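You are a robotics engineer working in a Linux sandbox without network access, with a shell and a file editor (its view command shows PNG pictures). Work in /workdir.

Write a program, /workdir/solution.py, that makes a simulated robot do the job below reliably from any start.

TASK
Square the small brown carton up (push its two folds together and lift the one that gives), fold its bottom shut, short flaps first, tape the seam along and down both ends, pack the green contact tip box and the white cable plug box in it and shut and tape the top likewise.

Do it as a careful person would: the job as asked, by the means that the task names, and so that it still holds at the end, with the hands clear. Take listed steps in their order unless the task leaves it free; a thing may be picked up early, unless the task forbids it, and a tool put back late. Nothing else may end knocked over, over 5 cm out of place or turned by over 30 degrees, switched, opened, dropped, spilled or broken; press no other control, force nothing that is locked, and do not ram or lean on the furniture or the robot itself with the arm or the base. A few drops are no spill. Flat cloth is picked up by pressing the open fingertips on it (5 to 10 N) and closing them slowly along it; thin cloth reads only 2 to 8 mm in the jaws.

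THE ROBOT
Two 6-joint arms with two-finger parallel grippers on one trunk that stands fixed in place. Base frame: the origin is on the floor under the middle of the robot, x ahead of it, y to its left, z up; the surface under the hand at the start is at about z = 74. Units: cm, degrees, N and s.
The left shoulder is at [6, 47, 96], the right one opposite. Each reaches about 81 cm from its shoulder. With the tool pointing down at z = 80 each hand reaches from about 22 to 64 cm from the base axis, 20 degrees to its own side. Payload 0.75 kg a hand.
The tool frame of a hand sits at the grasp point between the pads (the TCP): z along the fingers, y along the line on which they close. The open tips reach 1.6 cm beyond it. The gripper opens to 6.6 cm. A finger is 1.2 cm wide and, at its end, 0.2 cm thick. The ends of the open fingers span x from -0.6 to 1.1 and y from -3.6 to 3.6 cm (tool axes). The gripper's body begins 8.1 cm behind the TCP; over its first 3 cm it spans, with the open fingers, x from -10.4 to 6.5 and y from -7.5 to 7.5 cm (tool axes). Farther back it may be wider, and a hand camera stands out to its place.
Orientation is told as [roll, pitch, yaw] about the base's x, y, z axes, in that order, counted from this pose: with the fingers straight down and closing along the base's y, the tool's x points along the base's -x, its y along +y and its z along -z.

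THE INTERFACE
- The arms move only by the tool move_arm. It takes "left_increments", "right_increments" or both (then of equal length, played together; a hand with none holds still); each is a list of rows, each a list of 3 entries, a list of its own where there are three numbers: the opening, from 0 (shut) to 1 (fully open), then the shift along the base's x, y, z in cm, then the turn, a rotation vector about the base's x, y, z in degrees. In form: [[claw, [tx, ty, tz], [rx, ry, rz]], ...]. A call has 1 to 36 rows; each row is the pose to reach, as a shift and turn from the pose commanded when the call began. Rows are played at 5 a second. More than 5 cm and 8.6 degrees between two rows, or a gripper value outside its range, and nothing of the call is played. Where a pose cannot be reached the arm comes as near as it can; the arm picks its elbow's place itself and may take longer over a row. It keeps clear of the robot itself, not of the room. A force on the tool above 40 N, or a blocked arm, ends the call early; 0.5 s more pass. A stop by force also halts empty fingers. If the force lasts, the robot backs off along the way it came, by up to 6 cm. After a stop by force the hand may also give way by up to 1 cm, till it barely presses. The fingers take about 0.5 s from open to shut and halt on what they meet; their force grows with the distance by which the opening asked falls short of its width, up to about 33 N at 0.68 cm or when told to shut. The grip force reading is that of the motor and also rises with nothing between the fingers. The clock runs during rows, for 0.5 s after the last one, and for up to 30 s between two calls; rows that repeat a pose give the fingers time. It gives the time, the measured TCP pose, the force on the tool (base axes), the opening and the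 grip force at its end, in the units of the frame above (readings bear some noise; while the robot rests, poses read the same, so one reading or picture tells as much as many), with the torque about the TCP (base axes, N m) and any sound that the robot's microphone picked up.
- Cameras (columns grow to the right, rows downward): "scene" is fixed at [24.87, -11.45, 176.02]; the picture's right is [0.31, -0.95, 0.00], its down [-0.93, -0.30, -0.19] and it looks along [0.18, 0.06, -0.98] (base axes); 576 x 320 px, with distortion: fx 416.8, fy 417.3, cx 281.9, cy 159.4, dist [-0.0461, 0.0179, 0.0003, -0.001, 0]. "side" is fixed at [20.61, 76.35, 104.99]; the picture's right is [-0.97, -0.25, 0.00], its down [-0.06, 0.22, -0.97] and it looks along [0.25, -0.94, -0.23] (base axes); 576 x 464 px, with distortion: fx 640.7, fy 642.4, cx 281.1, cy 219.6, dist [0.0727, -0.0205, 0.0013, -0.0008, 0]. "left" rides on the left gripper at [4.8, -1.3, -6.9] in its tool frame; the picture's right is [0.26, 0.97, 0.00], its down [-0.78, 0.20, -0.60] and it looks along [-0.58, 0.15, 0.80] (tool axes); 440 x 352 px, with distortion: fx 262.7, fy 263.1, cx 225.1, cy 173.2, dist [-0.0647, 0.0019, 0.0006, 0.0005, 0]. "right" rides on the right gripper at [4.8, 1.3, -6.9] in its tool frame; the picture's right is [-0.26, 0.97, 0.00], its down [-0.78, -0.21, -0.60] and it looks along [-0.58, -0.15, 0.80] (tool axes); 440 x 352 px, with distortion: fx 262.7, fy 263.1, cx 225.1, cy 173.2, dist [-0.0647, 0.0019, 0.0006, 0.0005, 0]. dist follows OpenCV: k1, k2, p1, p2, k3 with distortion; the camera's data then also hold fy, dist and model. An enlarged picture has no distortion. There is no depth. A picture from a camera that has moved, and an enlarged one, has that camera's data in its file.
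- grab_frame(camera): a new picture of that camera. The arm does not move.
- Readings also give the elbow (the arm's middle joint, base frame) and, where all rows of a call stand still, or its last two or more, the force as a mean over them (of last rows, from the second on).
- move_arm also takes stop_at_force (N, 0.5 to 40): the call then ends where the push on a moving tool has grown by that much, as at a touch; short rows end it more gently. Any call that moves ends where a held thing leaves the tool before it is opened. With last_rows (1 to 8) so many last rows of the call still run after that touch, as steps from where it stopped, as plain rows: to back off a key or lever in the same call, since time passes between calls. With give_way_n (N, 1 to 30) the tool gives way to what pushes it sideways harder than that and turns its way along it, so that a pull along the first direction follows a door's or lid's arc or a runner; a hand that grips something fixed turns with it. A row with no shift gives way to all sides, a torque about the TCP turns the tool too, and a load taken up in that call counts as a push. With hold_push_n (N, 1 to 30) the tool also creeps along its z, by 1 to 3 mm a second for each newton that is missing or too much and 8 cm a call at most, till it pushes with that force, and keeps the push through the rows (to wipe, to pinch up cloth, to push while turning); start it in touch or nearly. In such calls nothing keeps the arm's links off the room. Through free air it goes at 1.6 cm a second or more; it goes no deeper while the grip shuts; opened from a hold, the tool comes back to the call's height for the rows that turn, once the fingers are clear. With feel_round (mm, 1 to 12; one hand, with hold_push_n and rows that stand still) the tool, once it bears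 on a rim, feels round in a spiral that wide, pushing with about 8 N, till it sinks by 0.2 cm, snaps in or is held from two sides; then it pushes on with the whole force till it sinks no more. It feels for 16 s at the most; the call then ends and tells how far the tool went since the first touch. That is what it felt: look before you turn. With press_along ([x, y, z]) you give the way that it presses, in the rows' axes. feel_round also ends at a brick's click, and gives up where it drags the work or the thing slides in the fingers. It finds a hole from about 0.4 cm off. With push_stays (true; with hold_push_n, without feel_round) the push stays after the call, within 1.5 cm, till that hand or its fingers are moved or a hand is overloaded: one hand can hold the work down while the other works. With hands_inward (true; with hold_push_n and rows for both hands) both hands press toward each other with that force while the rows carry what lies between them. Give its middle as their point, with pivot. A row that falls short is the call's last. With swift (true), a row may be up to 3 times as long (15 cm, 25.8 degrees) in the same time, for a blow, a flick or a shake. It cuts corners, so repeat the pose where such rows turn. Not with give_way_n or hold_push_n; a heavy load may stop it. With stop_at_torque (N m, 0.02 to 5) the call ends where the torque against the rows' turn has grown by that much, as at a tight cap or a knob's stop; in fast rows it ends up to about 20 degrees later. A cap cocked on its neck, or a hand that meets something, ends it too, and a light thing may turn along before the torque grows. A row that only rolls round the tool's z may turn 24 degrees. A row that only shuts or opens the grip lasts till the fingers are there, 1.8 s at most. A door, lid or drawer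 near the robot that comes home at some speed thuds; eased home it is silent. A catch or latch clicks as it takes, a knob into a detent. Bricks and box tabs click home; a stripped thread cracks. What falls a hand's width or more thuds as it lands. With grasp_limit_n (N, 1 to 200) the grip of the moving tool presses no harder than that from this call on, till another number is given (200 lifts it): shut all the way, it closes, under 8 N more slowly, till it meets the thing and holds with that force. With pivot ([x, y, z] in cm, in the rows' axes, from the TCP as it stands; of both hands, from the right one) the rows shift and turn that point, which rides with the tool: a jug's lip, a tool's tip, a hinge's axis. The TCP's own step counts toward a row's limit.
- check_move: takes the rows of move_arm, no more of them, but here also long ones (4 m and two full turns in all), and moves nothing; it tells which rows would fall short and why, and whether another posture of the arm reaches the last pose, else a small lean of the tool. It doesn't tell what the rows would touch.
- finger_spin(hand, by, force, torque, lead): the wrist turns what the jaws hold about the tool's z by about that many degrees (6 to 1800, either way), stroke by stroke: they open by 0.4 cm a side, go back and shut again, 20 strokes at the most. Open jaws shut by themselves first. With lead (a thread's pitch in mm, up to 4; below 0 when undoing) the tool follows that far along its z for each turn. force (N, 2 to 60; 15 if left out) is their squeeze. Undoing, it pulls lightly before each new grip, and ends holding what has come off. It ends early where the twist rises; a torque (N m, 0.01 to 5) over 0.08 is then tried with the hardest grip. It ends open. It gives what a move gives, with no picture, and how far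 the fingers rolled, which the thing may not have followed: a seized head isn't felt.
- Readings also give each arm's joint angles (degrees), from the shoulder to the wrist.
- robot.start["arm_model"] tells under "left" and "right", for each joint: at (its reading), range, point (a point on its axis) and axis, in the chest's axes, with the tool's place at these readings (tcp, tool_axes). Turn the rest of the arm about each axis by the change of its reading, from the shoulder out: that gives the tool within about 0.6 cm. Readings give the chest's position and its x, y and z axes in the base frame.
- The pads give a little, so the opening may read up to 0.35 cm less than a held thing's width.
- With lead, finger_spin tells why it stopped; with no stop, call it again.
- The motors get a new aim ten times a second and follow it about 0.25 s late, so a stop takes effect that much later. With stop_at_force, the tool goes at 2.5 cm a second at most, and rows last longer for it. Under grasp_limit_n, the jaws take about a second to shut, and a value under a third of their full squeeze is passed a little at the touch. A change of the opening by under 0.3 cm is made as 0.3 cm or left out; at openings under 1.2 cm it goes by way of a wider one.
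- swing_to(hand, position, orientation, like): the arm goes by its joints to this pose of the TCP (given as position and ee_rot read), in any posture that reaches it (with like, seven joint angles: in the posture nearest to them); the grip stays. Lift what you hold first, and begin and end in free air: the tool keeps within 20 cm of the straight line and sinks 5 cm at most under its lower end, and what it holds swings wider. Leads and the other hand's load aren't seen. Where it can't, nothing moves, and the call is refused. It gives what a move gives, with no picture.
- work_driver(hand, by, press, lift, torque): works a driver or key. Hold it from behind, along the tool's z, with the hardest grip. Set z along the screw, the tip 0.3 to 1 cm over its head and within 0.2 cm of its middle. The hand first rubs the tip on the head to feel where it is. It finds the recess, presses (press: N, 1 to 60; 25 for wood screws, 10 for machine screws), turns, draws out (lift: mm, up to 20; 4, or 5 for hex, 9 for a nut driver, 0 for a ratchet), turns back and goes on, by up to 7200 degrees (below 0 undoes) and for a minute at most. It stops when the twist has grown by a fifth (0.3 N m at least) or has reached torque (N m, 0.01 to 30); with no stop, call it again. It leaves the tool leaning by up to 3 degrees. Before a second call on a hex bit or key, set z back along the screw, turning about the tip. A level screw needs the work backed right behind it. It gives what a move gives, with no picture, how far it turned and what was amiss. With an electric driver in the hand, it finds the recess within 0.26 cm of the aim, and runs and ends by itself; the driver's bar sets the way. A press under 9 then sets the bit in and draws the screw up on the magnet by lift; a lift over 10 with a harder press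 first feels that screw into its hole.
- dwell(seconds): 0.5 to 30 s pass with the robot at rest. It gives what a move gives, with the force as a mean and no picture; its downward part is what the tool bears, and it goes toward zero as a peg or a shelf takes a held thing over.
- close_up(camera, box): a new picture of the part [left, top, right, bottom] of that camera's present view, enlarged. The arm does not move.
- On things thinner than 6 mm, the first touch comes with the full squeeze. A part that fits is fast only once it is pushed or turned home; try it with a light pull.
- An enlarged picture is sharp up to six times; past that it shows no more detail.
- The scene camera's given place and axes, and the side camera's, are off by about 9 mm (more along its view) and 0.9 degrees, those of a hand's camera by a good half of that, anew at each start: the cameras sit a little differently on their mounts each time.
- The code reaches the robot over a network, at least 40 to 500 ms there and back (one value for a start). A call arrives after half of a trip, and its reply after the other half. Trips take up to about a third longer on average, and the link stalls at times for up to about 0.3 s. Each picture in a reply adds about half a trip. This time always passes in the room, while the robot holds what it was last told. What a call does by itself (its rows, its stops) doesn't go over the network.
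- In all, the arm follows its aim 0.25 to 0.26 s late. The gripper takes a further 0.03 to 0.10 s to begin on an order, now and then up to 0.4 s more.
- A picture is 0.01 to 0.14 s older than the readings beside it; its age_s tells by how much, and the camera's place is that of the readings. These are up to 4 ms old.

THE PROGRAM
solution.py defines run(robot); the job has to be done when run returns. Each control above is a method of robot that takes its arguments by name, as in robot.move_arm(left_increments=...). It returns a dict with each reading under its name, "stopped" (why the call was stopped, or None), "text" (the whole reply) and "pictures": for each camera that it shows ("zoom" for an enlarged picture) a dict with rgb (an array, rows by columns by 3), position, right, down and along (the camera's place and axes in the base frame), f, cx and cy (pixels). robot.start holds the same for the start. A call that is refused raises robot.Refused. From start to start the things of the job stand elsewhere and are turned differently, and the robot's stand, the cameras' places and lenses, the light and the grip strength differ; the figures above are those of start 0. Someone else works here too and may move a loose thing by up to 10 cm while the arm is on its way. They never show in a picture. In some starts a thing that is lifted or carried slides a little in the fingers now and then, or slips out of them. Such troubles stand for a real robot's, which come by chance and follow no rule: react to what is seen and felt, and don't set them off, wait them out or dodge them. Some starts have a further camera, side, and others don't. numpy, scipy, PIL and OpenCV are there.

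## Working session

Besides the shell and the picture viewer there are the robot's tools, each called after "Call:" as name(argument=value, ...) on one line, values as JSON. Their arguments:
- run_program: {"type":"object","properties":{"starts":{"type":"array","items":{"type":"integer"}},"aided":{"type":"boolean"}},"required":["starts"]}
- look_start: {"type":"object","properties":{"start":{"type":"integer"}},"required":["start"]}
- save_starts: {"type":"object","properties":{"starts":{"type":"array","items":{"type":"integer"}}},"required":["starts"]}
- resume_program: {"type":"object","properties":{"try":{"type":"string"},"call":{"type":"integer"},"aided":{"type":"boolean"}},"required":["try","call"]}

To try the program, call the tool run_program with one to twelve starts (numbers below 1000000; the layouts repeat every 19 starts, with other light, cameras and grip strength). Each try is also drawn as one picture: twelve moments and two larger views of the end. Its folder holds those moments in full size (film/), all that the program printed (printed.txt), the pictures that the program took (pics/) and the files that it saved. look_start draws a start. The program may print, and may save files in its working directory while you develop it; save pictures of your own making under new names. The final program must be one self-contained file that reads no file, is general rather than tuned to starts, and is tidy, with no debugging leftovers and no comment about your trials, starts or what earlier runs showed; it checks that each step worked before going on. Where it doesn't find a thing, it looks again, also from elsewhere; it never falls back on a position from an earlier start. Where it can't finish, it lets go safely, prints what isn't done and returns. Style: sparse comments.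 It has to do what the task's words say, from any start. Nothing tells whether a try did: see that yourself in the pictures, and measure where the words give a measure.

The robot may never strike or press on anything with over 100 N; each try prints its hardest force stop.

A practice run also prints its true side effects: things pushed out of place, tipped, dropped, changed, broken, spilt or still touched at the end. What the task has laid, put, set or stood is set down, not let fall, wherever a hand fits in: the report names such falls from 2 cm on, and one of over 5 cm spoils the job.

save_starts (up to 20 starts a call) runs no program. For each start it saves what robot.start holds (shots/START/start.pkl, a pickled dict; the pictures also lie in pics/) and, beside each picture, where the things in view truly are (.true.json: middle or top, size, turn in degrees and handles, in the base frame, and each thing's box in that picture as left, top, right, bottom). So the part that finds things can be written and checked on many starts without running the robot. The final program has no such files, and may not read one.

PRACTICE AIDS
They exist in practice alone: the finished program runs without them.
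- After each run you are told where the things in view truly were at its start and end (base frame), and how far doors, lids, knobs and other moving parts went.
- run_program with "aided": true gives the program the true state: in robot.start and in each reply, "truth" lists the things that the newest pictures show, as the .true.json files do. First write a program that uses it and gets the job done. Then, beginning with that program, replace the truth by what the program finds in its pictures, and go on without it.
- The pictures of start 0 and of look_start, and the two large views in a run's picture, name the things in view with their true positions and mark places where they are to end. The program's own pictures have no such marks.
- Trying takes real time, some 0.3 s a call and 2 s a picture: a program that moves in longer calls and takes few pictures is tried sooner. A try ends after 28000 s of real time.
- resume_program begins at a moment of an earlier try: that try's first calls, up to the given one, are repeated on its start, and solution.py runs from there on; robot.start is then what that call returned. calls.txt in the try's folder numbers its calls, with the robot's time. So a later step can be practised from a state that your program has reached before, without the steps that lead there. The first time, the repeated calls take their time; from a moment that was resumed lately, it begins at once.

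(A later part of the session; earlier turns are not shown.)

```bash
cd /workdir && cat src/d_job.py
```

```text
# ---------------------------------------------------------------- the job

TRIES = 6
BOXES = (WHITE_BOX, GREEN_BOX)
YAWS = {FLAT: range(-130, -49, 4), GREEN_BOX: range(-90, 90, 9), WHITE_BOX: range(-90, 90, 9), GUN: range(-60, 61, 6),
        UPTURNED: range(-40, 41, 5), UPRIGHT: range(-40, 41, 5)}
# Angle of a short flap, and how far from its crease it is pushed.
SHORT_STROKE = ((20, 5.5), (50, 5.3), (75, 4.6), (95, 4.2), (115, 4.7), (132, 5.8))
# The finger that folds the far flap: across the carton, and up from its rim.
LONG_STROKE = ((6.2, 11), (6.2, 5.5), (5.2, 3.5), (3.7, 1.3), (3.3, 0.3), (3.3, 0.3))
# The tool and the roller in the gun's own frame. Leaning so, the gripper's bracket soon stops the gun's droop.
GUN_HOLD, ROLLER = Pose(vec(-8, -2.8, 2.1), aim(0, 38, 180)), vec(10.35, -6.1, 3)
GUN_HEAD = (GUN.solids[0], np.vstack([drum(1.2, (-2.4, 2.3)) + ROLLER, block((3,), (-3,), (0.6, 5.3))]))
# The roller's way: along the carton, up from its rim, the gun's forward lean; then its push along and up, where it lays tape.
# On top the gun stands upright, for a push beside its handle would twist it in the fingers.
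RIGHT_END, TOP, LEFT_END = (-6, 1), (-2, -7), (6, 0)
TAPE_WAY = ((19, -4, 3, 0, 0), (15.5, -5, 3, 0, 0),
            *((13.5, up, 3, *RIGHT_END) for up in (-5, -3.1, -1.3)),
            (14, 2.3, 3, 0, 0), (11.2, 2.5, 3, 0, 0),
            *((along, 1.5, 3, *TOP) for along in np.linspace(10.8, -10.6, 12)),
            (-12.5, 2.8, 25, 0, 0), (-14.4, 1.8, 56, 0, 0), (-14.3, -0.2, 56, 0, 0),
            *((-13.5, up, 56, *LEFT_END) for up in (-0.3, -2.4, -4.4)),
            (-18.5, -4, 45, 0, 0), (-19, 5, 15, 0, 0))
# How far the upper end of the carton has been shut.
SLACK, BRACED, LEFT_IN, FAR_IN, NEAR_IN, TAPED = range(6)
# Hand-camera views for calibration: azimuth from the arm's own, lean, roll, distance.
SURVEY = {"left": [(-60, 55, -120, 34), (-50, 45, 165, 34), (-20, 35, -75, 34), (0, 15, -60, 28), (50, 25, 0, 34), (20, 55, -135, 34)],
          "right": [(-90, 45, -135, 34), (-30, 50, -120, 34), (-60, 0, -150, 28), (90, 45, 120, 34), (30, 55, 165, 34), (10, 40, -150, 28)]}


def looking(point, R, distance):
    """Pose from which the hand's camera sees the point between the open fingers."""
    return Pose(point - R @ (distance * vec(-0.42, 0, 0.9) + vec(4.8, 0, -6.9)), R, OPEN)


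def held(droop, twist, slide):
    """The tool in the frame of a gun that has moved in the fingers."""
    return Pose(GUN_HOLD.p + slide * X, from_rotvec((0, droop, twist)).T @ GUN_HOLD.R)


class Job:
    def __init__(self, robot):
        self.arms = Arms(robot)
        self.eyes = Eyes(self.arms)
        self.left, self.right = self.arms.left, self.arms.right
        self.places = {}
        self.floor = 95
        self.carton, self.folded = FLAT, SLACK
        self.gun_home = None

    def attempt(self, step):
        for _ in range(TRIES - 1):
            with carrying_on():
                return step()
            self.let_go()
        step()

    def let_go(self):
        """Put down what the hands carry, and take them off the work."""
        with suppress(Trouble):
            if self.left.holds in BOXES:
                self.set_box_down()
            if self.right.holds is GUN:
                self.put_gun_back()
        for hand in (self.right, self.left):
            hand.free()
            hand.interrupted = None
            with suppress(Trouble):
                opened = hand.at._replace(opening=max(hand.width, 3))
                self.arms.move({hand: [opened] * 3 + [backed(opened, 7)]}, 1.5)
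        for hand in (self.right, self.left):
            with suppress(Trouble):
                self.rest(hand)

    # ------------------------------------------------------------ looking about

    def rest(self, *hands):
        self.arms.travel({hand: Pose(vec(24, -55 * hand.side, 110), aim(0, 10), OPEN) for hand in hands}, self.floor)

    def search(self, thing):
        """Find a thing anywhere on the table: from overhead, then with the hands' cameras."""
        last = self.places.get(thing)
        hand, view = self.left if thing in BOXES else self.right, self.eyes.view("scene")
        for ahead, aside in ((42, 0), (45, 20), (42, -15), (45, 40), (None, None)):
            for within in (16, np.inf):
                guess = spot(view, thing, YAWS[thing], hand.shoulder, last, within)
                if guess is not None:
                    place = self.eyes.locate(thing, guess, [view, self.eyes.place(self.eyes.shoot_round(thing.at(guess)))])
                    if place is not None:
                        return place
            if ahead is None:
                raise Trouble(f"cannot find the {thing.name}")
            view = self.view_of(hand, vec(ahead, hand.shoulder[1] + aside * hand.side, TABLE), [10])

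    def view_of(self, hand, point, leans, distance=46, azimuths=None):
        path = hand.choose([looking(point, aim(azimuth, lean), distance)]
                           for lean in leans for azimuth in azimuths or [bearing(point - hand.shoulder)])
        self.arms.travel({hand: path}, self.floor)
        return self.eyes.view(hand.name)

    def search_sleeve(self):
        """From overhead alone a lean of its walls looks like a shift, so also look at it from the side."""
        overhead = self.eyes.view("scene")
        guesses = [spot(overhead, FLAT, YAWS[FLAT], self.right.shoulder, vec(0, 0, 0, angle), np.inf) for angle in (88, 65, 40, 8)]
        guesses = [guess for guess in guesses if guess is not None]
        for lean in (20, 5) if guesses else ():
            view = self.view_of(self.right, np.vstack(FLAT.at(guesses[0])).mean(axis=0), [lean, lean + 12])
            places = [place for guess in guesses if (place := self.eyes.locate(FLAT, guess, [overhead, view])) is not None]
            if places:
                return max(places, key=lambda place: view.agreement(FLAT, place))
        raise Trouble("cannot find the carton")

    def glance(self, thing, *hands):
        """Bring a thing's place up to date without moving. False if it is not seen near its last place."""
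        views = [self.eyes.view(hand.name) for hand in hands]
        place = self.eyes.locate(thing, self.places[thing], views) if views and thing is not self.carton else None
        if place is None:
            views.append(self.eyes.place(self.eyes.shoot_round(thing.at(self.places[thing]))))
            place = self.eyes.locate(thing, self.places[thing], views)
        if place is not None:
            self.places[thing] = place
        return place is not None

    def find(self, thing):
        self.rest(*(hand for hand in (self.left, self.right) if not hand.busy))
        if thing in BOXES:
            with suppress(Trouble):
                self.places[thing] = self.search(thing)
                return
            thing.roll_over()
        self.places[thing] = self.search_sleeve() if thing is FLAT else self.search(thing)

    def look(self, thing, *hands):
        if not self.glance(thing, *hands):
            self.find(thing)

    def approach(self, thing, plan):
        """Bring hands to the start of the paths that plan() gives, with the thing still where they expect it."""
        trusted, paths = False, plan()
        for _ in range(5):
            self.arms.travel(paths, self.floor)
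            seen = self.glance(thing, *paths)
            if not seen and not trusted:
                self.find(thing)
            last, paths = paths, plan()
            stayed = all(steps_between(last[hand][0], paths[hand][0], 1.8, 6) == 1 for hand in paths)
            if stayed and (seen or trusted):
                return paths
            trusted = stayed
        raise Trouble(f"the {thing.name} does not stay in place")

    def survey(self):
        self.rest(self.left, self.right)
        self.places = {}
        self.places = {thing: self.search(thing) for thing in (FLAT, *BOXES)}
        if not self.calibrate():
            raise Trouble("the hands' cameras do not agree with the overhead one")
        self.places[FLAT] = vec(*self.places[FLAT], 2)
        self.places[GUN] = self.search(GUN)
        self.rest(self.left, self.right)
        self.lay_out()

    def calibrate(self):
        shots = [self.eyes.shoot_round(thing.at(place)) for thing, place in self.places.items()]
        flat, along = on_table(self.places[FLAT]), heading(self.places[FLAT][2])
        middles = {self.left: (flat - 12 * along + sum(on_table(self.places[box]) for box in BOXES)) / 3,
                   self.right: flat + 8.5 * along}
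        for hand, middle in middles.items():
            for azimuth, lean, roll, distance in SURVEY[hand.name]:
                R = aim(bearing(middle - hand.shoulder) + hand.side * azimuth, lean, hand.side * roll)
                pose = looking(middle, R, distance)
                pose = shifted(pose, max(88 - hand.lowest(pose), 0) * Z)
                for _ in range(8):
                    excess = hand.stretch(pose) - np.clip(hand.stretch(pose), 22, 59.5)
                    pose = shifted(pose, 2 * np.sign(excess) * heading(bearing(hand.shoulder - middle)))
                if hand.plan([pose])[0] > 3:
                    self.arms.travel({hand: pose}, 88)
                    shots.append(self.eyes.shoot(hand.name))
            self.rest(hand)
        agreed = self.eyes.calibrate(shots, self.places)
        self.left.restart()
        self.right.restart()
        return agreed

    def lay_out(self):
        """Choose where on the table each stage of the work is done."""
        view = self.eyes.view("scene")
        colours = view.from_above(TABLE)
        taken = view.fill([solid for thing in (FLAT, *BOXES) for solid in thing.at(self.places[thing])])
        covered = cv2.dilate(sample(taken.astype(np.uint8), view.project(MAP + TABLE * Z)), np.ones((7, 7), np.uint8)) > 0
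        top = blobs(closed(colours.blue | covered, 7), 7)[0]
        middle = top[:, (MAP[0, :, 1] > -45) & (MAP[0, :, 1] < 25)]
        self.edge = np.percentile(MAP[middle.argmax(axis=0), 0, 0][middle.any(axis=0)], 30)
        self.free = (top | colours.white) & (MAP[..., 0] > self.edge + 1) & (MAP[..., 0] < max(self.edge + 34, 59))

        x = max(44, self.edge + 12)
        gun_side = np.vstack(GUN.at(self.places[GUN]))[:, 1].max()
        in_reach = self.left.shoulder[1] - 5.6 - np.sqrt(57 ** 2 - (x - self.left.shoulder[0]) ** 2)
        self.flat_place = vec(x, max(gun_side + 48, in_reach) - 12, -90)
        x = max(39, self.edge + 11)
        self.work_place = vec(x, -15, -68)
        self.tape_place = vec(x, 0.35 * (x - 39) - 16, -48)
        self.pack_place = vec(x, self.left.shoulder[1] - np.sqrt(60 ** 2 - (x - self.left.shoulder[0]) ** 2), -80)

    # ------------------------------------------------------------ moving things about

    def carried(self, thing, pose, target):
        """Where a pose on a thing gets to when the thing goes to the target place."""
        place = self.places[thing]
        turn = rot(Z, target[2] - place[2])
        return Pose(on_table(target) + turn @ (pose.p - on_table(place)), turn @ pose.R)

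    def drag(self, hand, thing, plan, opening, above=5):
        """Press the fingertips on a thing and slide it; plan() gives the point to press and the places to pass."""
        def paths():
            point, places = plan()
            touches = (by_tip(point, aim(bearing(point - hand.shoulder), *slant))
                       for slant in ((0, 0), (10, 0), (20, 90), (27, 90))[:2 if opening else 4])
            return {hand: hand.choose([shifted(touch, above * Z, opening), touch, *(self.carried(thing, touch, place) for place in places)]
                                      for touch in touches)}

        _, touch, *way = self.approach(thing, paths)[hand]
        end = plan()[1][-1]
        self.arms.move({hand: shifted(touch, Z)}, 1.5)
        self.arms.move({hand: touch}, 0.5, push={hand: (-7 * Z, TIP * Z)})
        for pose in way:
            self.arms.move({hand: pose}, 1.5, push={hand: (3 * unit(pose.p - hand.goal.p) - 7 * Z, TIP * Z)})
        probe("drag")
        self.arms.move({hand: [shifted(way[-1], up * Z) for up in (0, above + 1)]})
        self.places[thing][:3] = end
        self.look(thing)

    def box_grips(self, box, place, leans):
        return [Pose(on_table(place, box.size[2] - 0.9), aim(yaw, lean), OPEN) for lean in leans
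                for yaw in sorted((place[2], place[2] + 180), key=lambda yaw: abs(wrap(yaw + 35)))]

    def off_carton(self, pose):
        """How far the gripper keeps from the sides of the upright carton."""
        if self.carton is not UPRIGHT:
            return np.inf
        points = (pose.p + OUTLINE @ pose.R.T - on_table(self.places[UPRIGHT])) @ rot(Z, self.places[UPRIGHT][2])
        return (np.abs(points) - UPRIGHT.size / 2)[:, :2].max(axis=1).min()

    def pick_box(self, box, leans):
        """Take a box by its long sides and lift it."""
        hand = self.left

        def paths():
            grips = sorted(self.box_grips(box, self.places[box], leans), key=lambda grip: -min(self.off_carton(grip), 1))
            return [[shifted(grip, 8 * Z), grip] for grip in grips]

        def nearer():
            top, axis = on_table(self.places[box], box.size[2]), heading(self.places[box][2])
            shift = 6 * heading(bearing(hand.shoulder - top))
            return top + np.sign(axis @ shift) * (box.size[0] / 2 - 2) * axis, [self.places[box] + shift]

        for _ in range(6):
            if max(hand.plan(path)[0] for path in paths()) < 4:
                self.drag(hand, box, nearer, 0)
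                continue
            grip = self.approach(box, lambda: {hand: hand.choose(paths())})[hand][1]
            self.arms.move({hand: shifted(grip, 3 * Z)})
            self.arms.settle(hand)
            self.arms.move({hand: grip}, 1.0)
            width = self.arms.grip(hand, 0) if hand.at.p[2] - grip.p[2] < 1.3 else 0
            probe(f"gripped {width}")
            if abs(width - box.size[1]) < 0.5:
                hand.take(box, 2, np.zeros(3), (box.at(self.places[box])[0] - hand.at.p) @ grip.R)
                self.box_lean = np.degrees(np.arccos(min(-grip.R[2, 2], 1)))
                self.arms.move({hand: shifted(grip, 8 * Z)})
                return
            if abs(width - box.size[2]) < 0.4:
                box.roll_over()
            self.arms.grip(hand, OPEN)
            self.arms.move({hand: shifted(grip, 8 * Z)})
        raise Trouble(f"cannot take hold of the {box.name}")

    def rooms_for(self, box):
        """Places where a box is out of the way and easy to pack from, the nearest first."""
        flat = np.vstack(FLAT.at(self.places[FLAT]) + FLAT.at(self.flat_place))
        squaring = Thing("", "", block((-18, 30), (-14, 14), (0,)), block((-29, 0), (-4.5, 4.5), (0,))).at(self.flat_place)
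        carton = UPRIGHT.at((*self.pack_place, 0, 0, 0, 0))
        others = [other.at(self.places[other])[0] for other in BOXES if other is not box]
        blocked = ~self.free | footprint([flat, *squaring, drum(17, (0,)) + on_table(self.work_place), *carton, *others], 1.0)
        tall = footprint(carton, 2.0) | (MAP[..., 0] < PLATFORM_FRONT + 3)
        x, y, yaw = self.places[box]
        moves = np.hypot(MAP[..., 0] - x, MAP[..., 1] - y)
        length, width = box.size[:2] / 2
        options = []
        for turned in (yaw, *range(-90, 90, 15)):
            grip = self.box_grips(box, (0, 0, turned), [20])[0]
            reach = np.linalg.norm(MAP + grip.p - WRIST * grip.R[:, 2] - self.left.shoulder, axis=2)
            needs = Thing("", "", box.solids[0], block((-2, 2), (-width - 1.7, width + 1.7), (0,))).at((0, 0, turned))
            cost = moves + abs(wrap(turned - yaw, 180)) / 20 + 100 * (reach > 58) + 400 * (MAP[..., 1] > 42)
            cost += 400 * share(blocked, stencil(needs, 0.4)) + 200 * share(tall, stencil([grip.p + OUTLINE[:8] @ grip.R.T]))
            options.append((cost.min(), vec(*MAP.reshape(-1, 3)[cost.argmin()][:2], turned)))
        options.sort(key=lambda option: option[0])
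        return [room for cost, room in options if cost < options[0][0] + 20]

    def set_box_down(self):
        hand, box = self.left, self.left.holds
        above, down = hand.choose([shifted(grip, (TABLE + up - hand.lowest(grip)) * Z) for up in (6, -0.2)]
                                  for room in self.rooms_for(box) for grip in self.box_grips(box, room, [self.box_lean]))
        self.arms.travel({hand: [above, down]}, 82 if self.carton is FLAT else self.floor)
        self.arms.press({hand: down._replace(opening=0)}, speed=1.0)
        hand.free()
        self.arms.grip(hand, OPEN)
        self.arms.move({hand: above})
        self.places[box] = vec(*down.p[:2], bearing(down.R[:, 1]) - 90)
        self.look(box, hand)

    def clear_boxes(self):
        for _ in range(3):
            for box in sorted(BOXES, key=lambda box: -self.places[box][1]):
                miss = self.rooms_for(box)[0] - self.places[box]
                if np.linalg.norm(miss[:2]) > 1.5 or abs(wrap(miss[2], 180)) > 20:
                    self.pick_box(box, (0, 15, 25, 35, 42))
                    self.set_box_down()
        self.rest(self.left)

    # ------------------------------------------------------------ squaring up

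    def slide_flat(self):
        def plan():
            """A flat only turns under the fingertips while it slides, so a short way is made longer."""
            start, end = self.places[FLAT][:3], self.flat_place
            first, last = (on_table(place, 1.1) + 9.5 * heading(place[2]) for place in (start, end))
            lacking = np.clip(abs(end[2] - start[2]) - np.linalg.norm(last - first), 0, 10)
            return first, [(start + end) / 2 - lacking / 2 * X, end]

        for ease in (1, 1, 1, 1.5, 2, 2.5):
            if (np.abs(self.places[FLAT][:3] - self.flat_place) < ease * vec(1.8, 1.5, 5)).all():
                return
            self.drag(self.right, FLAT, plan, OPEN, 4 + 17 * sin(self.places[FLAT][3]))
        raise Trouble("cannot slide the flat carton into place")

    def at_near_fold(self, angle, back=0.0, up=0.0):
        """The left fingertips stand on the table against the lower layer, and lean away as the wall rises."""
        x, y, yaw = self.places[FLAT][:3]
        lean = np.interp(angle, (35, 80), (13, 50))
        corner = on_table((x, y), up + 1.2 * sin(lean)) - (12.07 + back) * heading(yaw)
        return Pose(corner - aim(yaw, lean) @ vec(-0.6, 0, TIP), aim(yaw, lean), 4.0)

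    def far_fold(self, angle):
        x, y, yaw = self.places[FLAT][:3]
        return on_table((x, y), 0.7 + 17 * sin(angle)) + (12.4 + 17 * cos(angle)) * heading(yaw)

    def over_far_fold(self, angle, back=0.0, up=0.0):
        """The right fingers overhang the fold, so that they push its upper layer."""
        yaw = self.places[FLAT][2]
        R = aim(yaw + 180, np.interp(angle, (10, 60), (-14, -22)))
        return Pose(self.far_fold(angle) + back * heading(yaw) + (up + 0.3 - angle / 150) * Z - R @ vec(-0.6, 0, 0.8), R, 5.0)

    def round_far_fold(self, angle, back=0.0, up=0.0, gap=0.0):
        """One right finger lies behind the fold, or a gap away from it; the other comes to bear on the top wall."""
        yaw = self.places[FLAT][2]
        R = aim(yaw + 180, 38, 90)
        depth, opening = (np.interp(angle, (35, 80), ends) for ends in ((1.3, 2.2), (6, 3.6)))
        tip = self.far_fold(angle) - depth * (Z + heading(yaw) / np.tan(np.radians(max(angle, 52))))
        return Pose(tip + back * heading(yaw) + up * Z + R @ vec(0, (opening - gap) / 2 * np.sign(R[2, 1]), -TIP), R, opening + gap)

    def squeeze(self, angle, far_pose):
        """Push the two folds together. Returns how far the right hand got beyond its goal."""
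        along = heading(self.places[FLAT][2])
        force = np.interp(angle, (30, 50, 90), (12, 9, 5))
        down = np.interp(angle, (0, 90), (0, 5))
        push = {self.left: (0.7 * force * along - 4 * Z, TIP * Z), self.right: (-force * along - down * Z, TIP * Z)}
        self.arms.press({self.left: self.at_near_fold(angle), self.right: far_pose}, push)
        probe(f"{angle:.0f} {F()}", True)
        return (far_pose.p - self.right.at.p) @ along

    def raise_walls(self, far_hand, angles):
        """Lift the far fold while squeezing. Returns the angle reached."""
        reached = self.places[FLAT][3]
        for angle in angles:
            if self.squeeze(angle, far_hand(angle)) < -1.7:
                break
            reached = angle
        return reached

    def set_stop(self, angle):
        """Stand the left fingertips just short of the near fold; the carton will slide up to them."""
        self.arms.move({self.left: self.at_near_fold(angle, 0.8, 1)})
        self.arms.settle(self.left)
        self.places[FLAT][:2] -= 0.8 * heading(self.places[FLAT][2])[:2]
        self.arms.move({self.left: [self.at_near_fold(angle)] * 2}, 0.5, push={self.left: (-4 * Z, TIP * Z)})

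    def break_open(self):
        left, right, near, far = self.left, self.right, self.at_near_fold, self.over_far_fold
        self.slide_flat()
        self.approach(FLAT, lambda: {left: [near(0, 2, 5), near(0), near(80)], right: [far(0, 3, 5), far(0), far(80)]})
        self.arms.move({right: far(0, 1.2, 1)})
        self.arms.settle(right)
        self.arms.move({right: far(0, 1.2)}, 0.6)
        self.set_stop(0)
        slack = 0
        for _ in range(3):
            beyond = self.squeeze(2, far(2, -slack))
            if beyond < 0.3:
                break
            slack += beyond
        reached = self.raise_walls(lambda angle: far(angle, -slack), (8, 18, 32, 55, 74))
        rest = max(2, reached - 55)
        self.arms.move({right: [far(angle, 0.3 - slack) for angle in np.linspace(reached, rest, 4)] + [far(rest, 4, 1), far(rest, 6, 6)]}, 1.2)
        self.arms.move({left: [near(reached, 1, 0.5), near(reached, 4, 6)]})
        self.places[FLAT] = vec(*self.places[FLAT][:3], rest)

    def bend_over(self):
        """Take the walls well past square, as far as they go; the creases spring back to square."""
        left, right, near, far = self.left, self.right, self.at_near_fold, self.round_far_fold

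        def paths():
            angle = self.places[FLAT][3]
            return {left: [near(angle, 4, 5), near(angle), near(90)], right: [far(angle, 4, 5), far(angle), far(90), far(138)]}

        if self.places[FLAT][3] < 45 and abs(self.places[FLAT][1] - self.flat_place[1]) > 6:
            self.slide_flat()
        self.approach(FLAT, paths)
        angle = self.places[FLAT][3]
        self.set_stop(angle)
        self.arms.move({right: [far(angle, 3), far(angle)]}, 1.2)
        if self.raise_walls(far, [step for step in (22, 40, 57, 70, 80, 89) if step > angle + 2] + [97]) > 90 and right.at.p[2] > right.goal.p[2] - 1.6:
            right.busy = True
            self.arms.press({right: far(98, gap=0.8)}, {right: (-2 * heading(self.places[FLAT][2]) - 13 * Z, TIP * Z)})
            probe("gap" + F(), True)
            self.arms.move({left: [near(90, 4, 2), near(90, 17, 5)]})
            for angle, force in ((107, 10), (120, 7), (130, 6), (138, 8)):
                self.arms.press({right: far(angle, gap=0.8)}, {right: (-force * Z, TIP * Z)})
                probe("over" + F(), True)
                if angle < 110 and right.at.p[2] < right.goal.p[2] - 1.4:
                    break
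            self.arms.move({right: [far(back, 0.5, 0.6, 0.8) for back in (120, 100, 90, 90) if back < angle]}, 1.0)
            right.free()
            self.places[FLAT][3] = 88
        self.arms.press({left: backed(left.goal, 3), right: backed(right.goal, 8, OPEN)})

    def square_up(self):
        for _ in range(TRIES):
            self.look(FLAT, self.right)
            if self.places[FLAT][3] > 84:
                return
            if self.places[FLAT][3] < 10:
                self.break_open()
            else:
                self.bend_over()
            probe("free", True)
        raise Trouble("cannot square the carton up")
```

```bash
cd /workdir && cat src/e_*.py
```

```text
    def tip_over(self):
        """Pinch the upper bottom flap and with it turn the carton bottom up, onto the work place."""
        hand = self.right

        def path(turn, slant):
            yaw, poses = self.places[FLAT][2], []
            start, end = on_table(self.places[FLAT], 8.85), on_table(self.work_place, 18)
            for done in np.linspace(0, 1, 13):
                tilt, over = min(135 * done, 90), max(done - 0.25, 0) / 0.75
                M = rot(Z, yaw + 90 + (self.work_place[2] - yaw + turn) * over) @ rot(Y, tilt)
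                middle = start + (end - start) * vec(over, over, min(tilt / 30, 1))
                poses.append(Pose(middle + M @ vec(-12.2, 0, 8.7), M @ aim(slant, 90, -90)))
            before = Pose(backed(poses[0], 5.4 / cos(slant)).p + 1.5 * Z, aim(yaw + 90 + slant, 72, -90), OPEN)
            return [before, *poses, shifted(poses[-1], -4.6 * Z)]

        self.rest(self.left)
        *carry, down = self.pinch(hand, lambda: (path(turn, slant) for turn in (-180, 0) for slant in (25, 15, 35, 45)))
        hand.take(FLAT, 1.1, 10 * Z)
        self.places[UPTURNED], self.floor = vec(*self.work_place, 5, 0, 0, 0), 104
        self.arms.move({hand: carry})
        probe(f"carried {hand.width}", True)
        self.arms.move({hand: [down] * 2}, 0.8)
        hand.free()
        self.unpinch(hand, 4)

    def into_opening(self, carton):
        """Colours seen from overhead between the upright flaps, and the area of a pixel on the carton's floor."""
        place = self.places[carton]
        view = self.eyes.place(self.eyes.shoot_round(carton.at(place)))
        opening = block((-11, 11), (-7.5, 7.5), (UPTURNED.size[2] + 8.5 * (carton is UPTURNED),)) @ rot(Z, place[2]).T
        return view.colours, view.fill([opening + on_table(place)]), view.scale(on_table(place, 4)) ** -2

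    def stands_open(self, carton):
        """Whether the carton is found standing so, with the shade of its inside to be seen from overhead."""
        if carton in self.places and self.carton is not carton:
            with suppress(Trouble):
                self.rest(self.left, self.right)
                self.look(carton)
                colours, opening, _ = self.into_opening(carton)
                log("  open", np.median(colours.light[opening]))
                if np.median(colours.light[opening]) < 170:
                    self.carton = carton
        return self.carton is carton

    def stand_up(self):
        if not self.stands_open(UPTURNED):
            self.square_up()
            self.tip_over()
        if not self.stands_open(UPTURNED):
            raise Trouble("the carton does not stand bottom up")

    # ------------------------------------------------------------ folding the flaps

    def on_rim(self, along, across, up):
        """A point told from the middle of the carton's opening: to the right, away and up."""
        place = self.places[self.carton]
        return on_table(place, self.carton.size[2] + up) + rot(Z, place[2]) @ vec(along + across * sin(place[3]), across, 0)

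    def toward(self, azimuth, lean, roll=0):
        return aim(self.places[self.carton][2] + azimuth, lean, roll)

    def pinch(self, hand, plan):
        """Take a flap between the fingers; plan() gives paths from before it. Returns the rest of the one chosen."""
        before, grip, *rest = self.approach(self.carton, lambda: {hand: hand.choose(plan())})[hand]
        self.arms.move({hand: [before, grip]}, 1.5)
        self.arms.settle(hand)
        if np.linalg.norm(hand.at.p - grip.p) > 1.5 or not 0.1 < self.arms.grip(hand, 0) < 0.6:
            raise Trouble("the fingers missed the flap")
        probe(f"pinched {hand.width}", True)
        hand.busy = True
        return rest

    def unpinch(self, hand, opening):
        self.arms.grip(hand, opening)
        self.arms.move({hand: backed(hand.goal, 6.5)})
        hand.free()

    def is_at(self, target):
        return (np.abs(self.places[self.carton][:3] - target) < vec(1.2, 1.5, 3)).all()

    def bring(self, hand, target):
        """Slide the carton to a place by the flap that the hand holds."""
        for _ in range(3):
            self.look(self.carton)
            if self.is_at(target):
                return
            self.arms.move({hand: [self.carried(self.carton, hand.goal, target)] * 2}, 1.2, 3)
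            self.places[self.carton][:3] = target

    def twist_short_flap(self):
        """Paths that grip the left short flap from above and twist it inward."""
        yaw, skew = self.places[self.carton][2:4]
        for lean in (25, 35, 15):
            turns = [rot(Z, yaw - skew * (1 - angle / 60)) @ rot(Y, angle) for angle in (0, 25, 40, 55)]
            poses = [Pose(self.on_rim(-12.15, 0, 0) + turn @ vec(0, 1.5, 6.8), turn @ aim(90, lean)) for turn in turns]
            yield [backed(poses[0], 6.5, OPEN)] + poses

    def brace(self):
        """An open sleeve shears at any push, unless a short flap leans in between the long ones."""
        twists = self.pinch(self.right, self.twist_short_flap)
        self.arms.move({self.right: twists + twists[-1:]}, turn=4)
        probe("twisted", True)
        self.folded = BRACED
        self.arms.move({self.right: twists[::-1]}, turn=4)
        self.unpinch(self.right, 3)
        self.places[self.carton][3] /= 2
        probe("braced", True)

    def at_short_flap(self, hand, angle, radius, across, swing, off=0.0):
        """Shut fingertips on the short flap at the hand's own end; leaning so, the gripper passes the long flaps' ends."""
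        R = self.toward(90 + 90 * hand.side - swing, 48)
        along, up = 12.15 - radius * sin(angle) + (0.2 + off) * cos(angle), radius * cos(angle) + (0.2 + off) * sin(angle)
        corner = vec(np.interp(angle, (30, 50), (-0.6, 1.1)), 0, TIP)
        return Pose(self.on_rim(hand.side * along, across, up) - R @ corner, R, 0)

    def short_stroke(self, hand, first, last):
        def path(swing):
            stroke = [self.at_short_flap(hand, angle, radius, np.interp(angle, (40, 90), (first, last)), swing)
                      for angle, radius in SHORT_STROKE]
            before = self.at_short_flap(hand, 0, 5.5, first, swing, 2.5)
            return [shifted(before, 6 * Z), before, *stroke, stroke[-1], backed(stroke[-1], 9), shifted(before, 6 * Z)]

        return hand.choose(map(path, (12, 20, 5)))

    def crease_short_flap(self, hand, path):
        """Bend it as far in as it goes; it springs back to a little above level."""
        self.arms.move({hand: path[1]})
        self.arms.settle(hand, within=0.4)
        self.arms.move({hand: path[2:-2]}, 1.2)
        probe(F(), True)
        reached = hand.at.p[2] < hand.goal.p[2] + 2.5
        self.arms.move({hand: path[-2:]})
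        probe(F(), True)
        if not reached:
            raise Trouble("a short flap does not fold")

    def crease_left_flap(self):
        left, right = self.left, self.right
        paths = self.approach(self.carton, lambda: {
            left: self.short_stroke(left, -2.5, -2.5),
            right: right.choose([self.at_short_flap(right, 0, up, -2.5, swing, off) for up, off in ((11, 4), (1, 2.5), (1, 0))]
                                for swing in (12, 20, 30))})
        self.arms.move({right: paths[right][1:]}, 1.5)
        self.crease_short_flap(left, paths[left])
        self.folded = LEFT_IN
        self.arms.move({right: paths[right][1::-1]})
        self.places[self.carton][3] = 0
        self.find(self.carton)

    def about_crease(self, side, pose, angle):
        """A pose turned inward about the crease of the far (1) or near (-1) long flap."""
        crease, turn = self.on_rim(0, 8.65 * side, 0), rot(heading(self.places[self.carton][2]), side * angle)
        return Pose(crease + turn @ (pose.p - crease), turn @ pose.R)

    def pinch_long_flap(self, side, angle, target):
        """The left hand takes a long flap at about this angle, in a way that lets it twist it and slide the carton."""
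        def paths():
            for lean in (75, 85):
                grip = Pose(self.on_rim(-9.5, 8.65 * side, 6), self.toward(0, lean))
                twists = [self.about_crease(side, grip, bent) for bent in (angle, 40, 80, 40)]
                moved = [self.carried(self.carton, pose, target) for pose in twists]
                yield [backed(twists[0], 6.5, OPEN), *([twists[0], *moved] if side > 0 else [*twists, *moved[:1:-1]])]

        self.pinch(self.left, paths)

    def twist(self, side, grip, *angles):
        self.arms.move({self.left: [shifted(self.about_crease(side, grip, angle), -Z) for angle in angles]}, turn=4)
        probe("twisted", True)

    def over_short_flaps(self, along, up):
        """Tilted so, the open right hand has a fingertip on the left short flap and a finger's back on the right one."""
        R = rot(heading(self.places[self.carton][2] + 90), 31) @ self.toward(90, 20)
        return Pose(self.on_rim(along, 1.2, up) - R @ vec(0.25, 3.5 * np.sign(R[2, 1]), TIP), R, OPEN)

    def onto_long_flap(self, side):
        """The right fingertips come down on a long flap so squarely that they also hold the carton in place."""
        across = heading(self.places[self.carton][2] + 90)
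        return self.right.choose([by_tip(self.on_rim(6, 3.5 * side, up), rot(across, tilt) @ self.toward(90, lean), 0)
                                  for up in (11, 5, 0.3)] for tilt, lean in ((15, 0), (15, 8), (25, 8), (35, 8)))

    def check_level(self, hand):
        if abs(hand.at.p[2] - hand.goal.p[2]) > 1.5:
            raise Trouble("a long flap does not lie level under the fingers")

    def take_over(self, side, grip, path):
        """The right hand takes a long flap from the left one, so flat that pressing it does not shove the carton."""
        right = self.right
        self.twist(side, grip, 55, 72, 72)
        self.folded = max(self.folded, FAR_IN)
        self.arms.move({right: path[:2]})
        for up in (3, 2.2, 1.6):
            self.arms.press({right: shifted(path[2], up * Z)}, {right: (-3 * Z, TIP * Z)}, 1.0)
            probe("taken" + F(), True)
            if right.at.p[2] > right.goal.p[2] + 0.1:
                break
        right.busy = True
        self.unpinch(self.left, 1.8)
        self.arms.press({right: path[2]}, {right: (-9 * Z, TIP * Z)}, 0.8)
        probe("pressed" + F(), True)
        self.check_level(right)

    def trap_short_flaps(self, grip, onward):
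        """The far flap only passes over the short ones while both are held level."""
        right = self.right
        path = self.short_stroke(right, 6, 3.5)
        self.arms.travel({right: path}, self.floor)
        self.crease_short_flap(right, path)
        clear, *down = (self.over_short_flaps(*step) for step in ((-6.2, 13), (-6.2, 5), (-5.8, 2), (-5.5, -1.2)))
        self.arms.travel({right: [clear, *down, clear, *onward]}, self.floor)
        self.arms.move({right: down[0]})
        self.arms.move({right: down[1:]}, 1.2)
        probe("both" + F(), True)
        self.twist(1, grip, 25, 45, 45)
        self.arms.move({right: [down[1], clear, onward[0]]}, 1.8)

    def crease_long_flaps(self):
        """Bend the far flap in, then the near one while the right hand holds the carton down by the far one."""
        left, right = self.left, self.right
        bent = 40 * (self.folded == FAR_IN)
        self.pinch_long_flap(1, bent, self.work_place)
        self.bring(left, self.work_place)
        grip, onto = self.about_crease(1, left.goal, -bent), self.onto_long_flap(1)
        if self.folded == FAR_IN:
            self.arms.travel({right: onto}, self.floor)
        else:
            self.trap_short_flaps(grip, onto)
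        self.take_over(1, grip, onto)
        self.places[self.carton][4:] = 90, 0, 90

        self.pinch_long_flap(-1, 0, self.tape_place)
        grip = left.goal
        self.twist(-1, grip, 25, 40, 60, 80, 80, 60)
        self.folded = NEAR_IN
        self.arms.move({right: [shifted(onto[2], 1.6 * Z), *onto[1::-1]], left: self.about_crease(-1, grip, 40)}, 1.5)
        right.free()
        self.rest(right)
        self.places[self.carton][4:6] = 40

    def fold_long_flaps(self):
        """The right hand takes the near flap over; the left folds the far one and ends up holding both."""
        left, right = self.left, self.right
        onto = self.onto_long_flap(-1)
        self.arms.travel({right: onto}, self.floor)
        self.take_over(-1, self.about_crease(-1, left.goal, -40), onto)
        self.places[self.carton][5] = 90
        path = self.approach(self.carton, lambda: {left: left.choose(
            [by_corner(self.on_rim(-3, across - OPEN / 2, up), self.toward(0, lean), OPEN) for across, up in LONG_STROKE]
            for lean in (45, 35, 52))})[left]
        self.arms.move({left: path[1:]}, 1.0, push={left: (-9 * Z, TIP * Z)})
        probe("down" + F(), True)
        left.busy = True
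        self.arms.move({right: onto[1::-1]})
        right.free()
        probe("shut" + F(), True)
        self.places[self.carton][4] = 90
        self.check_level(left)

    def shut_flaps(self):
        """Fold all four flaps, going on from where they have been got to. The left hand stays on them."""
        self.places[self.carton][4:] = vec(40, 40, 90) * (self.folded >= vec(FAR_IN, NEAR_IN, FAR_IN))
        self.look(self.carton)
        if self.folded == SLACK:
            self.brace()
        if self.folded == BRACED:
            self.crease_left_flap()
        if self.folded < NEAR_IN:
            self.crease_long_flaps()
        else:
            self.pinch_long_flap(-1, 40, self.tape_place)
        self.bring(self.left, self.tape_place)
        self.fold_long_flaps()
```

```bash
cd /workdir && cat src/f_*.py src/g_*.py src/h_*.py
```

```text
    # ------------------------------------------------------------ taping

    def gun_grips(self, place, up, opening=None):
        """Paths down to the handle. The gun turns to suit fingers that are a little askew, which the wrist may need."""
        for askew in (0, 4, -4, 8, -8):
            grip = Pose(on_table(place) + rot(Z, place[2]) @ self.gun_hold.p, rot(Z, place[2] + askew) @ GUN_HOLD.R)
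            yield [shifted(grip, vec(-0.2, 0, 1) * up, opening), grip]

    def take_gun(self):
        hand, self.gun_hold = self.right, held(9, 0, 0)
        grip = self.approach(GUN, lambda: {hand: hand.choose(self.gun_grips(self.places[GUN], 9, 5.3), 4)})[hand][1]
        if self.gun_home is None:
            self.gun_home = self.places[GUN]
        self.arms.move({hand: shifted(grip, 4.5 * Z)})
        self.arms.settle(hand)
        self.arms.move({hand: [grip] * 2}, 1.0)
        probe("gun", True)
        if not 1.9 < self.arms.grip(hand, 0) < 2.35:
            self.arms.grip(hand, 5.3)
            self.arms.move({hand: shifted(grip, 7 * Z)})
            raise Trouble("cannot take hold of the tape gun")
        hand.take(GUN, 2.5, vec(4, 1, 0) @ GUN_HOLD.R, (block((-18.4, 11.6), (-7.3, 5.3), (-1, 5.3)) - GUN_HOLD.p) @ GUN_HOLD.R)

    def put_gun_back(self):
        hand = self.right
        above, grip = hand.choose(self.gun_grips(self.gun_home, 4), 4)
        if hand.at.p[1] > -55 and hand.at.p[2] > 85:
            self.arms.travel({hand: self.hanging()}, self.on_rim(0, 0, 4)[2])
        self.arms.travel({hand: [above, grip]}, 78)
        self.arms.settle(hand)
        self.arms.press({hand: shifted(grip, -0.2 * Z)}, speed=0.8)
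        hand.free()
        self.arms.grip(hand, 5.3)
        self.arms.move({hand: shifted(grip, 7 * Z)})
        self.places[GUN] = self.gun_home

    def return_gun(self):
        """Get the gun to lie where it was first found."""
        for _ in range(TRIES):
            with carrying_on():
                if self.right.holds is GUN:
                    self.put_gun_back()
                self.find(GUN)
                if self.gun_home is None or (np.abs(self.places[GUN] - self.gun_home) < vec(2, 2, 14)).all():
                    return
                self.take_gun()
        raise Trouble("the tape gun is not back in its place")

    def roller_at(self, step, off=0.0):
        """The gun is pulled from right to left, head down, its handle leading."""
        along, up, lean = step[:3]
        back = heading(self.places[self.carton][2])
        across = np.cross(back, Z)
        gun = rot(back, self.gun_tilt * lean / 56) @ rot(across, lean) @ np.column_stack([-Z, back, across])
        roller = self.on_rim(along, 0, up) - (off * unit(self.roller_push(step)) if any(step[3:]) else 0)
        return Pose(roller + gun @ (self.gun_hold.p - ROLLER), gun @ self.gun_hold.R)

    def roller_push(self, step):
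        return step[3] * heading(self.places[self.carton][2]) + step[4] * Z

    def hanging(self):
        """Here the gun can turn between lying and hanging, low over the table and clear of the carton."""
        return Pose(vec(self.work_place[0] + 7, -60, 100), self.roller_at(TAPE_WAY[0]).R)

    def tilt_gun(self):
        """Tilt the gun sideways at the last wall no more than the wrist needs."""
        for self.gun_tilt in (0, 4, 8, 12):
            path = [self.hanging(), *map(self.roller_at, TAPE_WAY)]
            if self.right.plan(path)[0] > 5:
                break
        log("  tilt", self.gun_tilt, self.right.plan(path)[0])
        return path

    def see_hold(self):
        """Find from overhead how the gun has drooped and slid in the fingers."""
        def head(x):
            return [tool.p + (corners - held(*x).p) @ held(*x).R @ tool.R.T for corners in GUN_HEAD]

        tool, usual = self.right.at, vec(9, 0, 0)
        view = self.eyes.place(self.eyes.shoot_round(head(usual), 8))
        x, unsure, fitting = fit_outlines(lambda x: ([view], [head(x)]), usual, vec(6, 1, 2), ["orange"], 3)
        log("  hold", x, unsure, fitting)
        pickle.dump(({'zoom': {k: v for k, v in view.__dict__.items() if k != 'colours'}}, tuple(tool), self.arms.robot.truth, self.places[self.carton]), open(f'gun_{self.arms.robot.n}.pkl', 'wb'))  # dev
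        if fitting > 0.6 and unsure[0] < 1.2 and unsure[2] < 0.8 and abs(x[2]) < 2.5:
            self.gun_hold = held(*x)
            return True
        return False

    def bring_gun(self):
        self.arms.travel({self.right: self.tilt_gun()}, 79)
        for step in ((21, -2, -20), (20, -2, -8), (19, -3, 5)):
            pose = shifted(self.roller_at(step), 4 * heading(self.places[self.carton][2] - 90))
            if self.right.plan([self.right.goal, pose])[0] > 3:
                self.arms.move({self.right: [pose] * 2})
                if self.see_hold():
                    self.tilt_gun()
                    self.arms.move({self.right: self.roller_at(TAPE_WAY[0])})
                    self.arms.settle(self.right)
                    return
        raise Trouble("the tape gun does not sit well in the hand")

    def anchor(self):
        """Hold the carton down beside the seam, out of the gun's way."""
        hand = self.left
        path = hand.choose([by_corner(self.on_rim(-9, 6.5, up), self.toward(azimuth, lean), 0) for up in (4, 0.3)]
                           for lean in (55, 45) for azimuth in (-50, -42, -58))
        if hand.busy:
            self.arms.move({hand: [shifted(hand.goal, 2 * Z), backed(shifted(hand.goal, 2 * Z), 4)]}, 1.5)
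        self.arms.travel({hand: path}, self.on_rim(0, 0, 3)[2])
        self.arms.press({hand: path[1]}, {hand: (-13 * Z, TIP * Z)})
        hand.busy = True
        probe("anchor" + F(), True)

    def roll(self, steps, deeper):
        """Roll tape onto one face, following the card where it lies a little off where it was seen."""
        hand, roller, force = self.right, (ROLLER - self.gun_hold.p) @ self.gun_hold.R, self.roller_push(steps[0])
        inward = -Z if force[2] < -2 else heading(bearing(force))
        depth, lead = deeper, np.zeros(3)
        for step in steps[:1] + steps + steps[-1:]:
            pose = self.roller_at(step)
            self.arms.move({hand: [shifted(pose, depth * inward + lead)] * 2}, 1.0, 4, {hand: (force, roller)})
            gshow((step[:2], round(depth, 1), lead.round(1)))
            miss = hand.at.p - pose.p + (hand.at.R - pose.R) @ roller
            depth = np.clip(miss @ inward + deeper, -0.8, 0.8 + deeper)
            lead = np.clip(lead - 0.6 * (miss - (miss @ inward) * inward), -1, 1)

    def lay_tape(self, bare, deeper):
        """Pass along the seam, pressing on the bare faces. The left hand makes way once the tape holds the flaps."""
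        self.look(self.carton)
        self.bring_gun()
        if not self.left.busy:
            self.anchor()
        passed = []
        try:
            for (left_half, *face), steps in groupby(TAPE_WAY, lambda step: (step[0] < 4, *step[3:])):
                steps = list(steps)
                if left_half and self.folded < TAPED:
                    if self.arms.rips < 4:
                        raise Trouble("no tape is heard to come off the roll")
                    self.folded = TAPED
                    self.anchor()
                passed += steps
                if tuple(face) in bare:
                    self.roll(steps, deeper)
                else:
                    self.arms.move({self.right: [self.roller_at(step, 2.5) for step in steps]}, 1.0, 4)
                    gshow(steps[-1][:2])
        except Trouble:
            here = min(range(len(passed)), key=lambda i: np.linalg.norm(self.roller_at(passed[i]).p - self.right.at.p))
            self.arms.move({self.right: [self.roller_at(step, 3) for step in passed[here::-1]]}, 1.5)
            raise

    def leave_carton(self):
        if self.left.busy:
            self.arms.press({self.left: shifted(self.left.goal, 4 * Z)})
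            self.left.free()
        self.floor = self.on_rim(0, 0, 4)[2]
        self.rest(self.left)

    def tape_shows(self, view, spots):
        """Whether the seam is of a warmer colour at all these spots than the card to either side."""
        contrasts = []
        for along, up in spots:
            row = vec(*[self.on_rim(along, across, up) for across in (-6, -5, -4.5, -1.2, -0.8, 0.8, 1.2, 4.5, 5, 6)])
            warmth = sample(view.colours.warmth, view.project(row[None]))[0]
            contrasts.append(np.median(warmth[3:7]) - np.median(np.delete(warmth, range(3, 7))))
        log("  tape", vec(*contrasts))
        return min(contrasts) > 0.07

    def bare_faces(self, tail):
        """Look at the top from overhead and at each end with a hand's camera."""
        self.look(self.carton)
        view = self.eyes.place(self.eyes.shoot_round(self.carton.at(self.places[self.carton])))
        bare = set() if self.tape_shows(view, [(along, 0) for along in range(-11, 12, 2)]) else {TOP}
        for hand, face in ((self.right, RIGHT_END), (self.left, LEFT_END)):
            middle = self.on_rim(12.35 * hand.side, 0, -3)
            inward = self.places[self.carton][2] + 90 + 90 * hand.side
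            aside = np.sign(wrap(bearing(middle - hand.shoulder) - inward))
            view = self.view_of(hand, middle, (25, 15, 35), 26, [inward + aside * angle for angle in (0, 20, 40)])
            if not self.tape_shows(view, [(12.35 * hand.side, up) for up in (-0.9, -2.85, -4.6)[:tail]]):
                bare.add(face)
            self.rest(hand)
        return bare

    def tape(self):
        if self.folded < TAPED and not self.left.busy:
            self.shut_flaps()
        bare = self.bare_faces(2) if self.folded == TAPED else {RIGHT_END, TOP, LEFT_END}
        self.return_gun()
        for tries in range(TRIES):
            if not bare:
                self.gun_home = None
                return
            with carrying_on():
                self.take_gun()
                self.lay_tape(bare, min(0.3 * tries, 0.9))
                self.leave_carton()
            self.return_gun()
            if self.folded == TAPED:
                self.leave_carton()
                bare = self.bare_faces(3 if tries < 2 else 2)
            else:
                self.check_level(self.left)
        raise Trouble("the seam is not taped all along")

    # ------------------------------------------------------------ packing

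    def at_end_wall(self, hand, place, height, roll=None, back=0.0):
        """Fingertips on the hand's own end wall: spread and square to it they hold, shut and aslant they are a pivot."""
        inward = -hand.side * heading(place[2])
        if roll is None:
            R = rot(inward, -45 * (hand is self.right)) @ aim(bearing(inward), 55)
        else:
            R = rot(inward, roll) @ aim(bearing(inward), 90 - 8 * cos(roll))
        contact = on_table(place, height) - (12.35 + back + 0.6 * abs(R[:, 0] @ inward)) * inward
        return Pose(contact - TIP * R[:, 2], R, 0 if roll is None else 6)

    def clamp(self, driver, way):
        """Take the carton between the hands along way(), a list of places, heights and rolls of the driving hand."""
        hands = (self.left, self.right)

        def poses(step, back=0.0, up=0.0):
            place, height, roll = step
            return {hand: self.at_end_wall(hand, place, height + up, roll if hand is driver else None, back) for hand in hands}

        def paths():
            steps = [poses(way()[0], 4, 3), *map(poses, way()), poses(way()[-1], 3, 3)]
            return {hand: [step[hand] for step in steps] for hand in hands}

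        self.approach(self.carton, paths)
        self.arms.move(poses(way()[0], 1.8))
        self.arms.settle(*hands)
        self.places[self.carton][:2] -= 0.7 * driver.side * heading(self.places[self.carton][2])[:2]
        steps = way()
        self.arms.move({driver: poses(steps[0])[driver]}, 0.8)
        for part in [steps[:1] * 2] + [steps[i:i + 4] for i in range(1, len(steps), 4)]:
            push = {hand: (-13 * hand.side * heading(part[-1][0][2]), TIP * Z) for hand in hands}
            self.arms.move({hand: [poses(step)[hand] for step in part] for hand in hands}, 1.2, 5, push)
            cshow(f"clamp {part[-1][2]:.0f}")
        self.arms.move({hand: [poses(steps[-1], *away)[hand] for away in ((0.5, 0), (3, 0), (3, 3))] for hand in hands}, 1.0)
        self.places[self.carton][:3] = steps[-1][0]

    def turn_upright(self):
        def slide():
            start = self.places[UPTURNED][:3]
            return [(start + (self.pack_place - start) * done, 13.5, 0) for done in np.linspace(0, 1, 9)]

        def roll():
            start = self.places[UPTURNED][:3]
            return [(start + (self.pack_place - start) * done,
                     np.interp(done, (0, 0.1, 0.2, 0.7, 0.95, 1), (11.15, 14, 16, 16, 10, 7.3)), 180 - sense * 180 * done)
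                    for done in np.linspace(0, 1, 21)]

        if not self.stands_open(UPRIGHT):
            self.look(UPTURNED)
            if not self.is_at(self.pack_place):
                self.clamp(self.left, slide)
            sense = np.sign(self.right.q[4])
            self.places[UPRIGHT] = vec(*self.pack_place, 0, 0, 0, 0)
            self.clamp(self.right, roll)
        if not self.stands_open(UPRIGHT):
            raise Trouble("the carton does not stand open side up")
        self.floor, self.folded, self.arms.rips = 96, BRACED, 0

    def pack_box(self, box, tilt):
        """The gripper only just fits the opening, so it is tilted to set a box down at one side."""
        hand = self.left

        def path():
            R = rot(heading(self.places[UPRIGHT][2]), tilt) @ self.toward(0, self.box_lean)
            down = Pose(self.on_rim(0.5, 9.2 * sin(tilt), 0), R)
            down = shifted(down, (TABLE + 2 * BOARD - hand.lowest(down)) * Z)
            aside = np.sign(tilt) * heading(self.places[UPRIGHT][2] + 90)
            return {hand: [Pose(self.on_rim(-2.5, 0, 10.5 + box.size[2]), self.toward(0, self.box_lean + 5))] + [
                shifted(down, up * Z + off * aside) for up, off in ((11, 0.5), (6, 0.5), (4, -0.3), (1.5, -0.3), (0, 0))]}

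        self.pick_box(box, (20, 12, 26))
        *entry, down = self.approach(UPRIGHT, path)[hand]
        try:
            self.arms.move({hand: entry[1]})
            self.arms.settle(hand)
            probe("entry" + F(), True)
            self.arms.move({hand: entry[2:4]}, 1.2)
            probe("entry" + F(), True)
            self.arms.press({hand: down}, {hand: (-3 * Z, TIP * Z)}, 0.8)
            probe("down" + F(), True, 'left')
            if hand.at.p[2] > down.p[2] + 1.5:
                raise Trouble(f"the {box.name} does not go down into the carton")
            hand.free()
            self.arms.grip(hand, OPEN)
        finally:
            self.arms.move({hand: [pose for pose in entry[:0:-1] if pose.p[2] > hand.at.p[2]] + entry[:1]}, 1.5)
        probe("out" + F(), True, 'left')
        log(things(self.arms.robot.truth).get(box.name))
        self.rest(hand)

    def is_packed(self, box):
        self.look(UPRIGHT)
        colours, opening, pixel = self.into_opening(UPRIGHT)
        shows = colours.green if box is GREEN_BOX else (np.abs(colours.warmth) < 0.1) & (colours.light > 60) & ~colours.green
        log("  inside", box.name, blobs(shows & opening, 5)[0].sum() * pixel if blobs(shows & opening, 5) else 0)
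        return any(part.sum() * pixel > 12 for part in blobs(shows & opening, 5))

    def pack(self):
        for box, tilt in ((GREEN_BOX, 22), (WHITE_BOX, -18)):
            if not self.is_packed(box):
                self.pack_box(box, tilt)
        if not all(map(self.is_packed, BOXES)):
            raise Trouble("a box is not to be seen in the carton")


def run(robot):
    job = Job(robot)
    stages = [("finding the things", job.survey), ("making room", job.clear_boxes),
              ("squaring the carton up", job.square_up), ("standing it bottom up", job.stand_up),
              ("folding the bottom shut", job.shut_flaps), ("taping the bottom", job.tape),
              ("turning the carton upright", job.turn_upright), ("packing the two boxes", job.pack),
              ("folding the top shut", job.shut_flaps), ("taping the top", job.tape)]
    for number, (_, step) in enumerate(stages):
        try:
            job.attempt(step)
        except Trouble as trouble:
            job.let_go()
            print(f"Stopped because {trouble}. Not done: {', '.join(words for words, _ in stages[number:])}.")
            return
    print("The carton is packed, shut and taped.")
```

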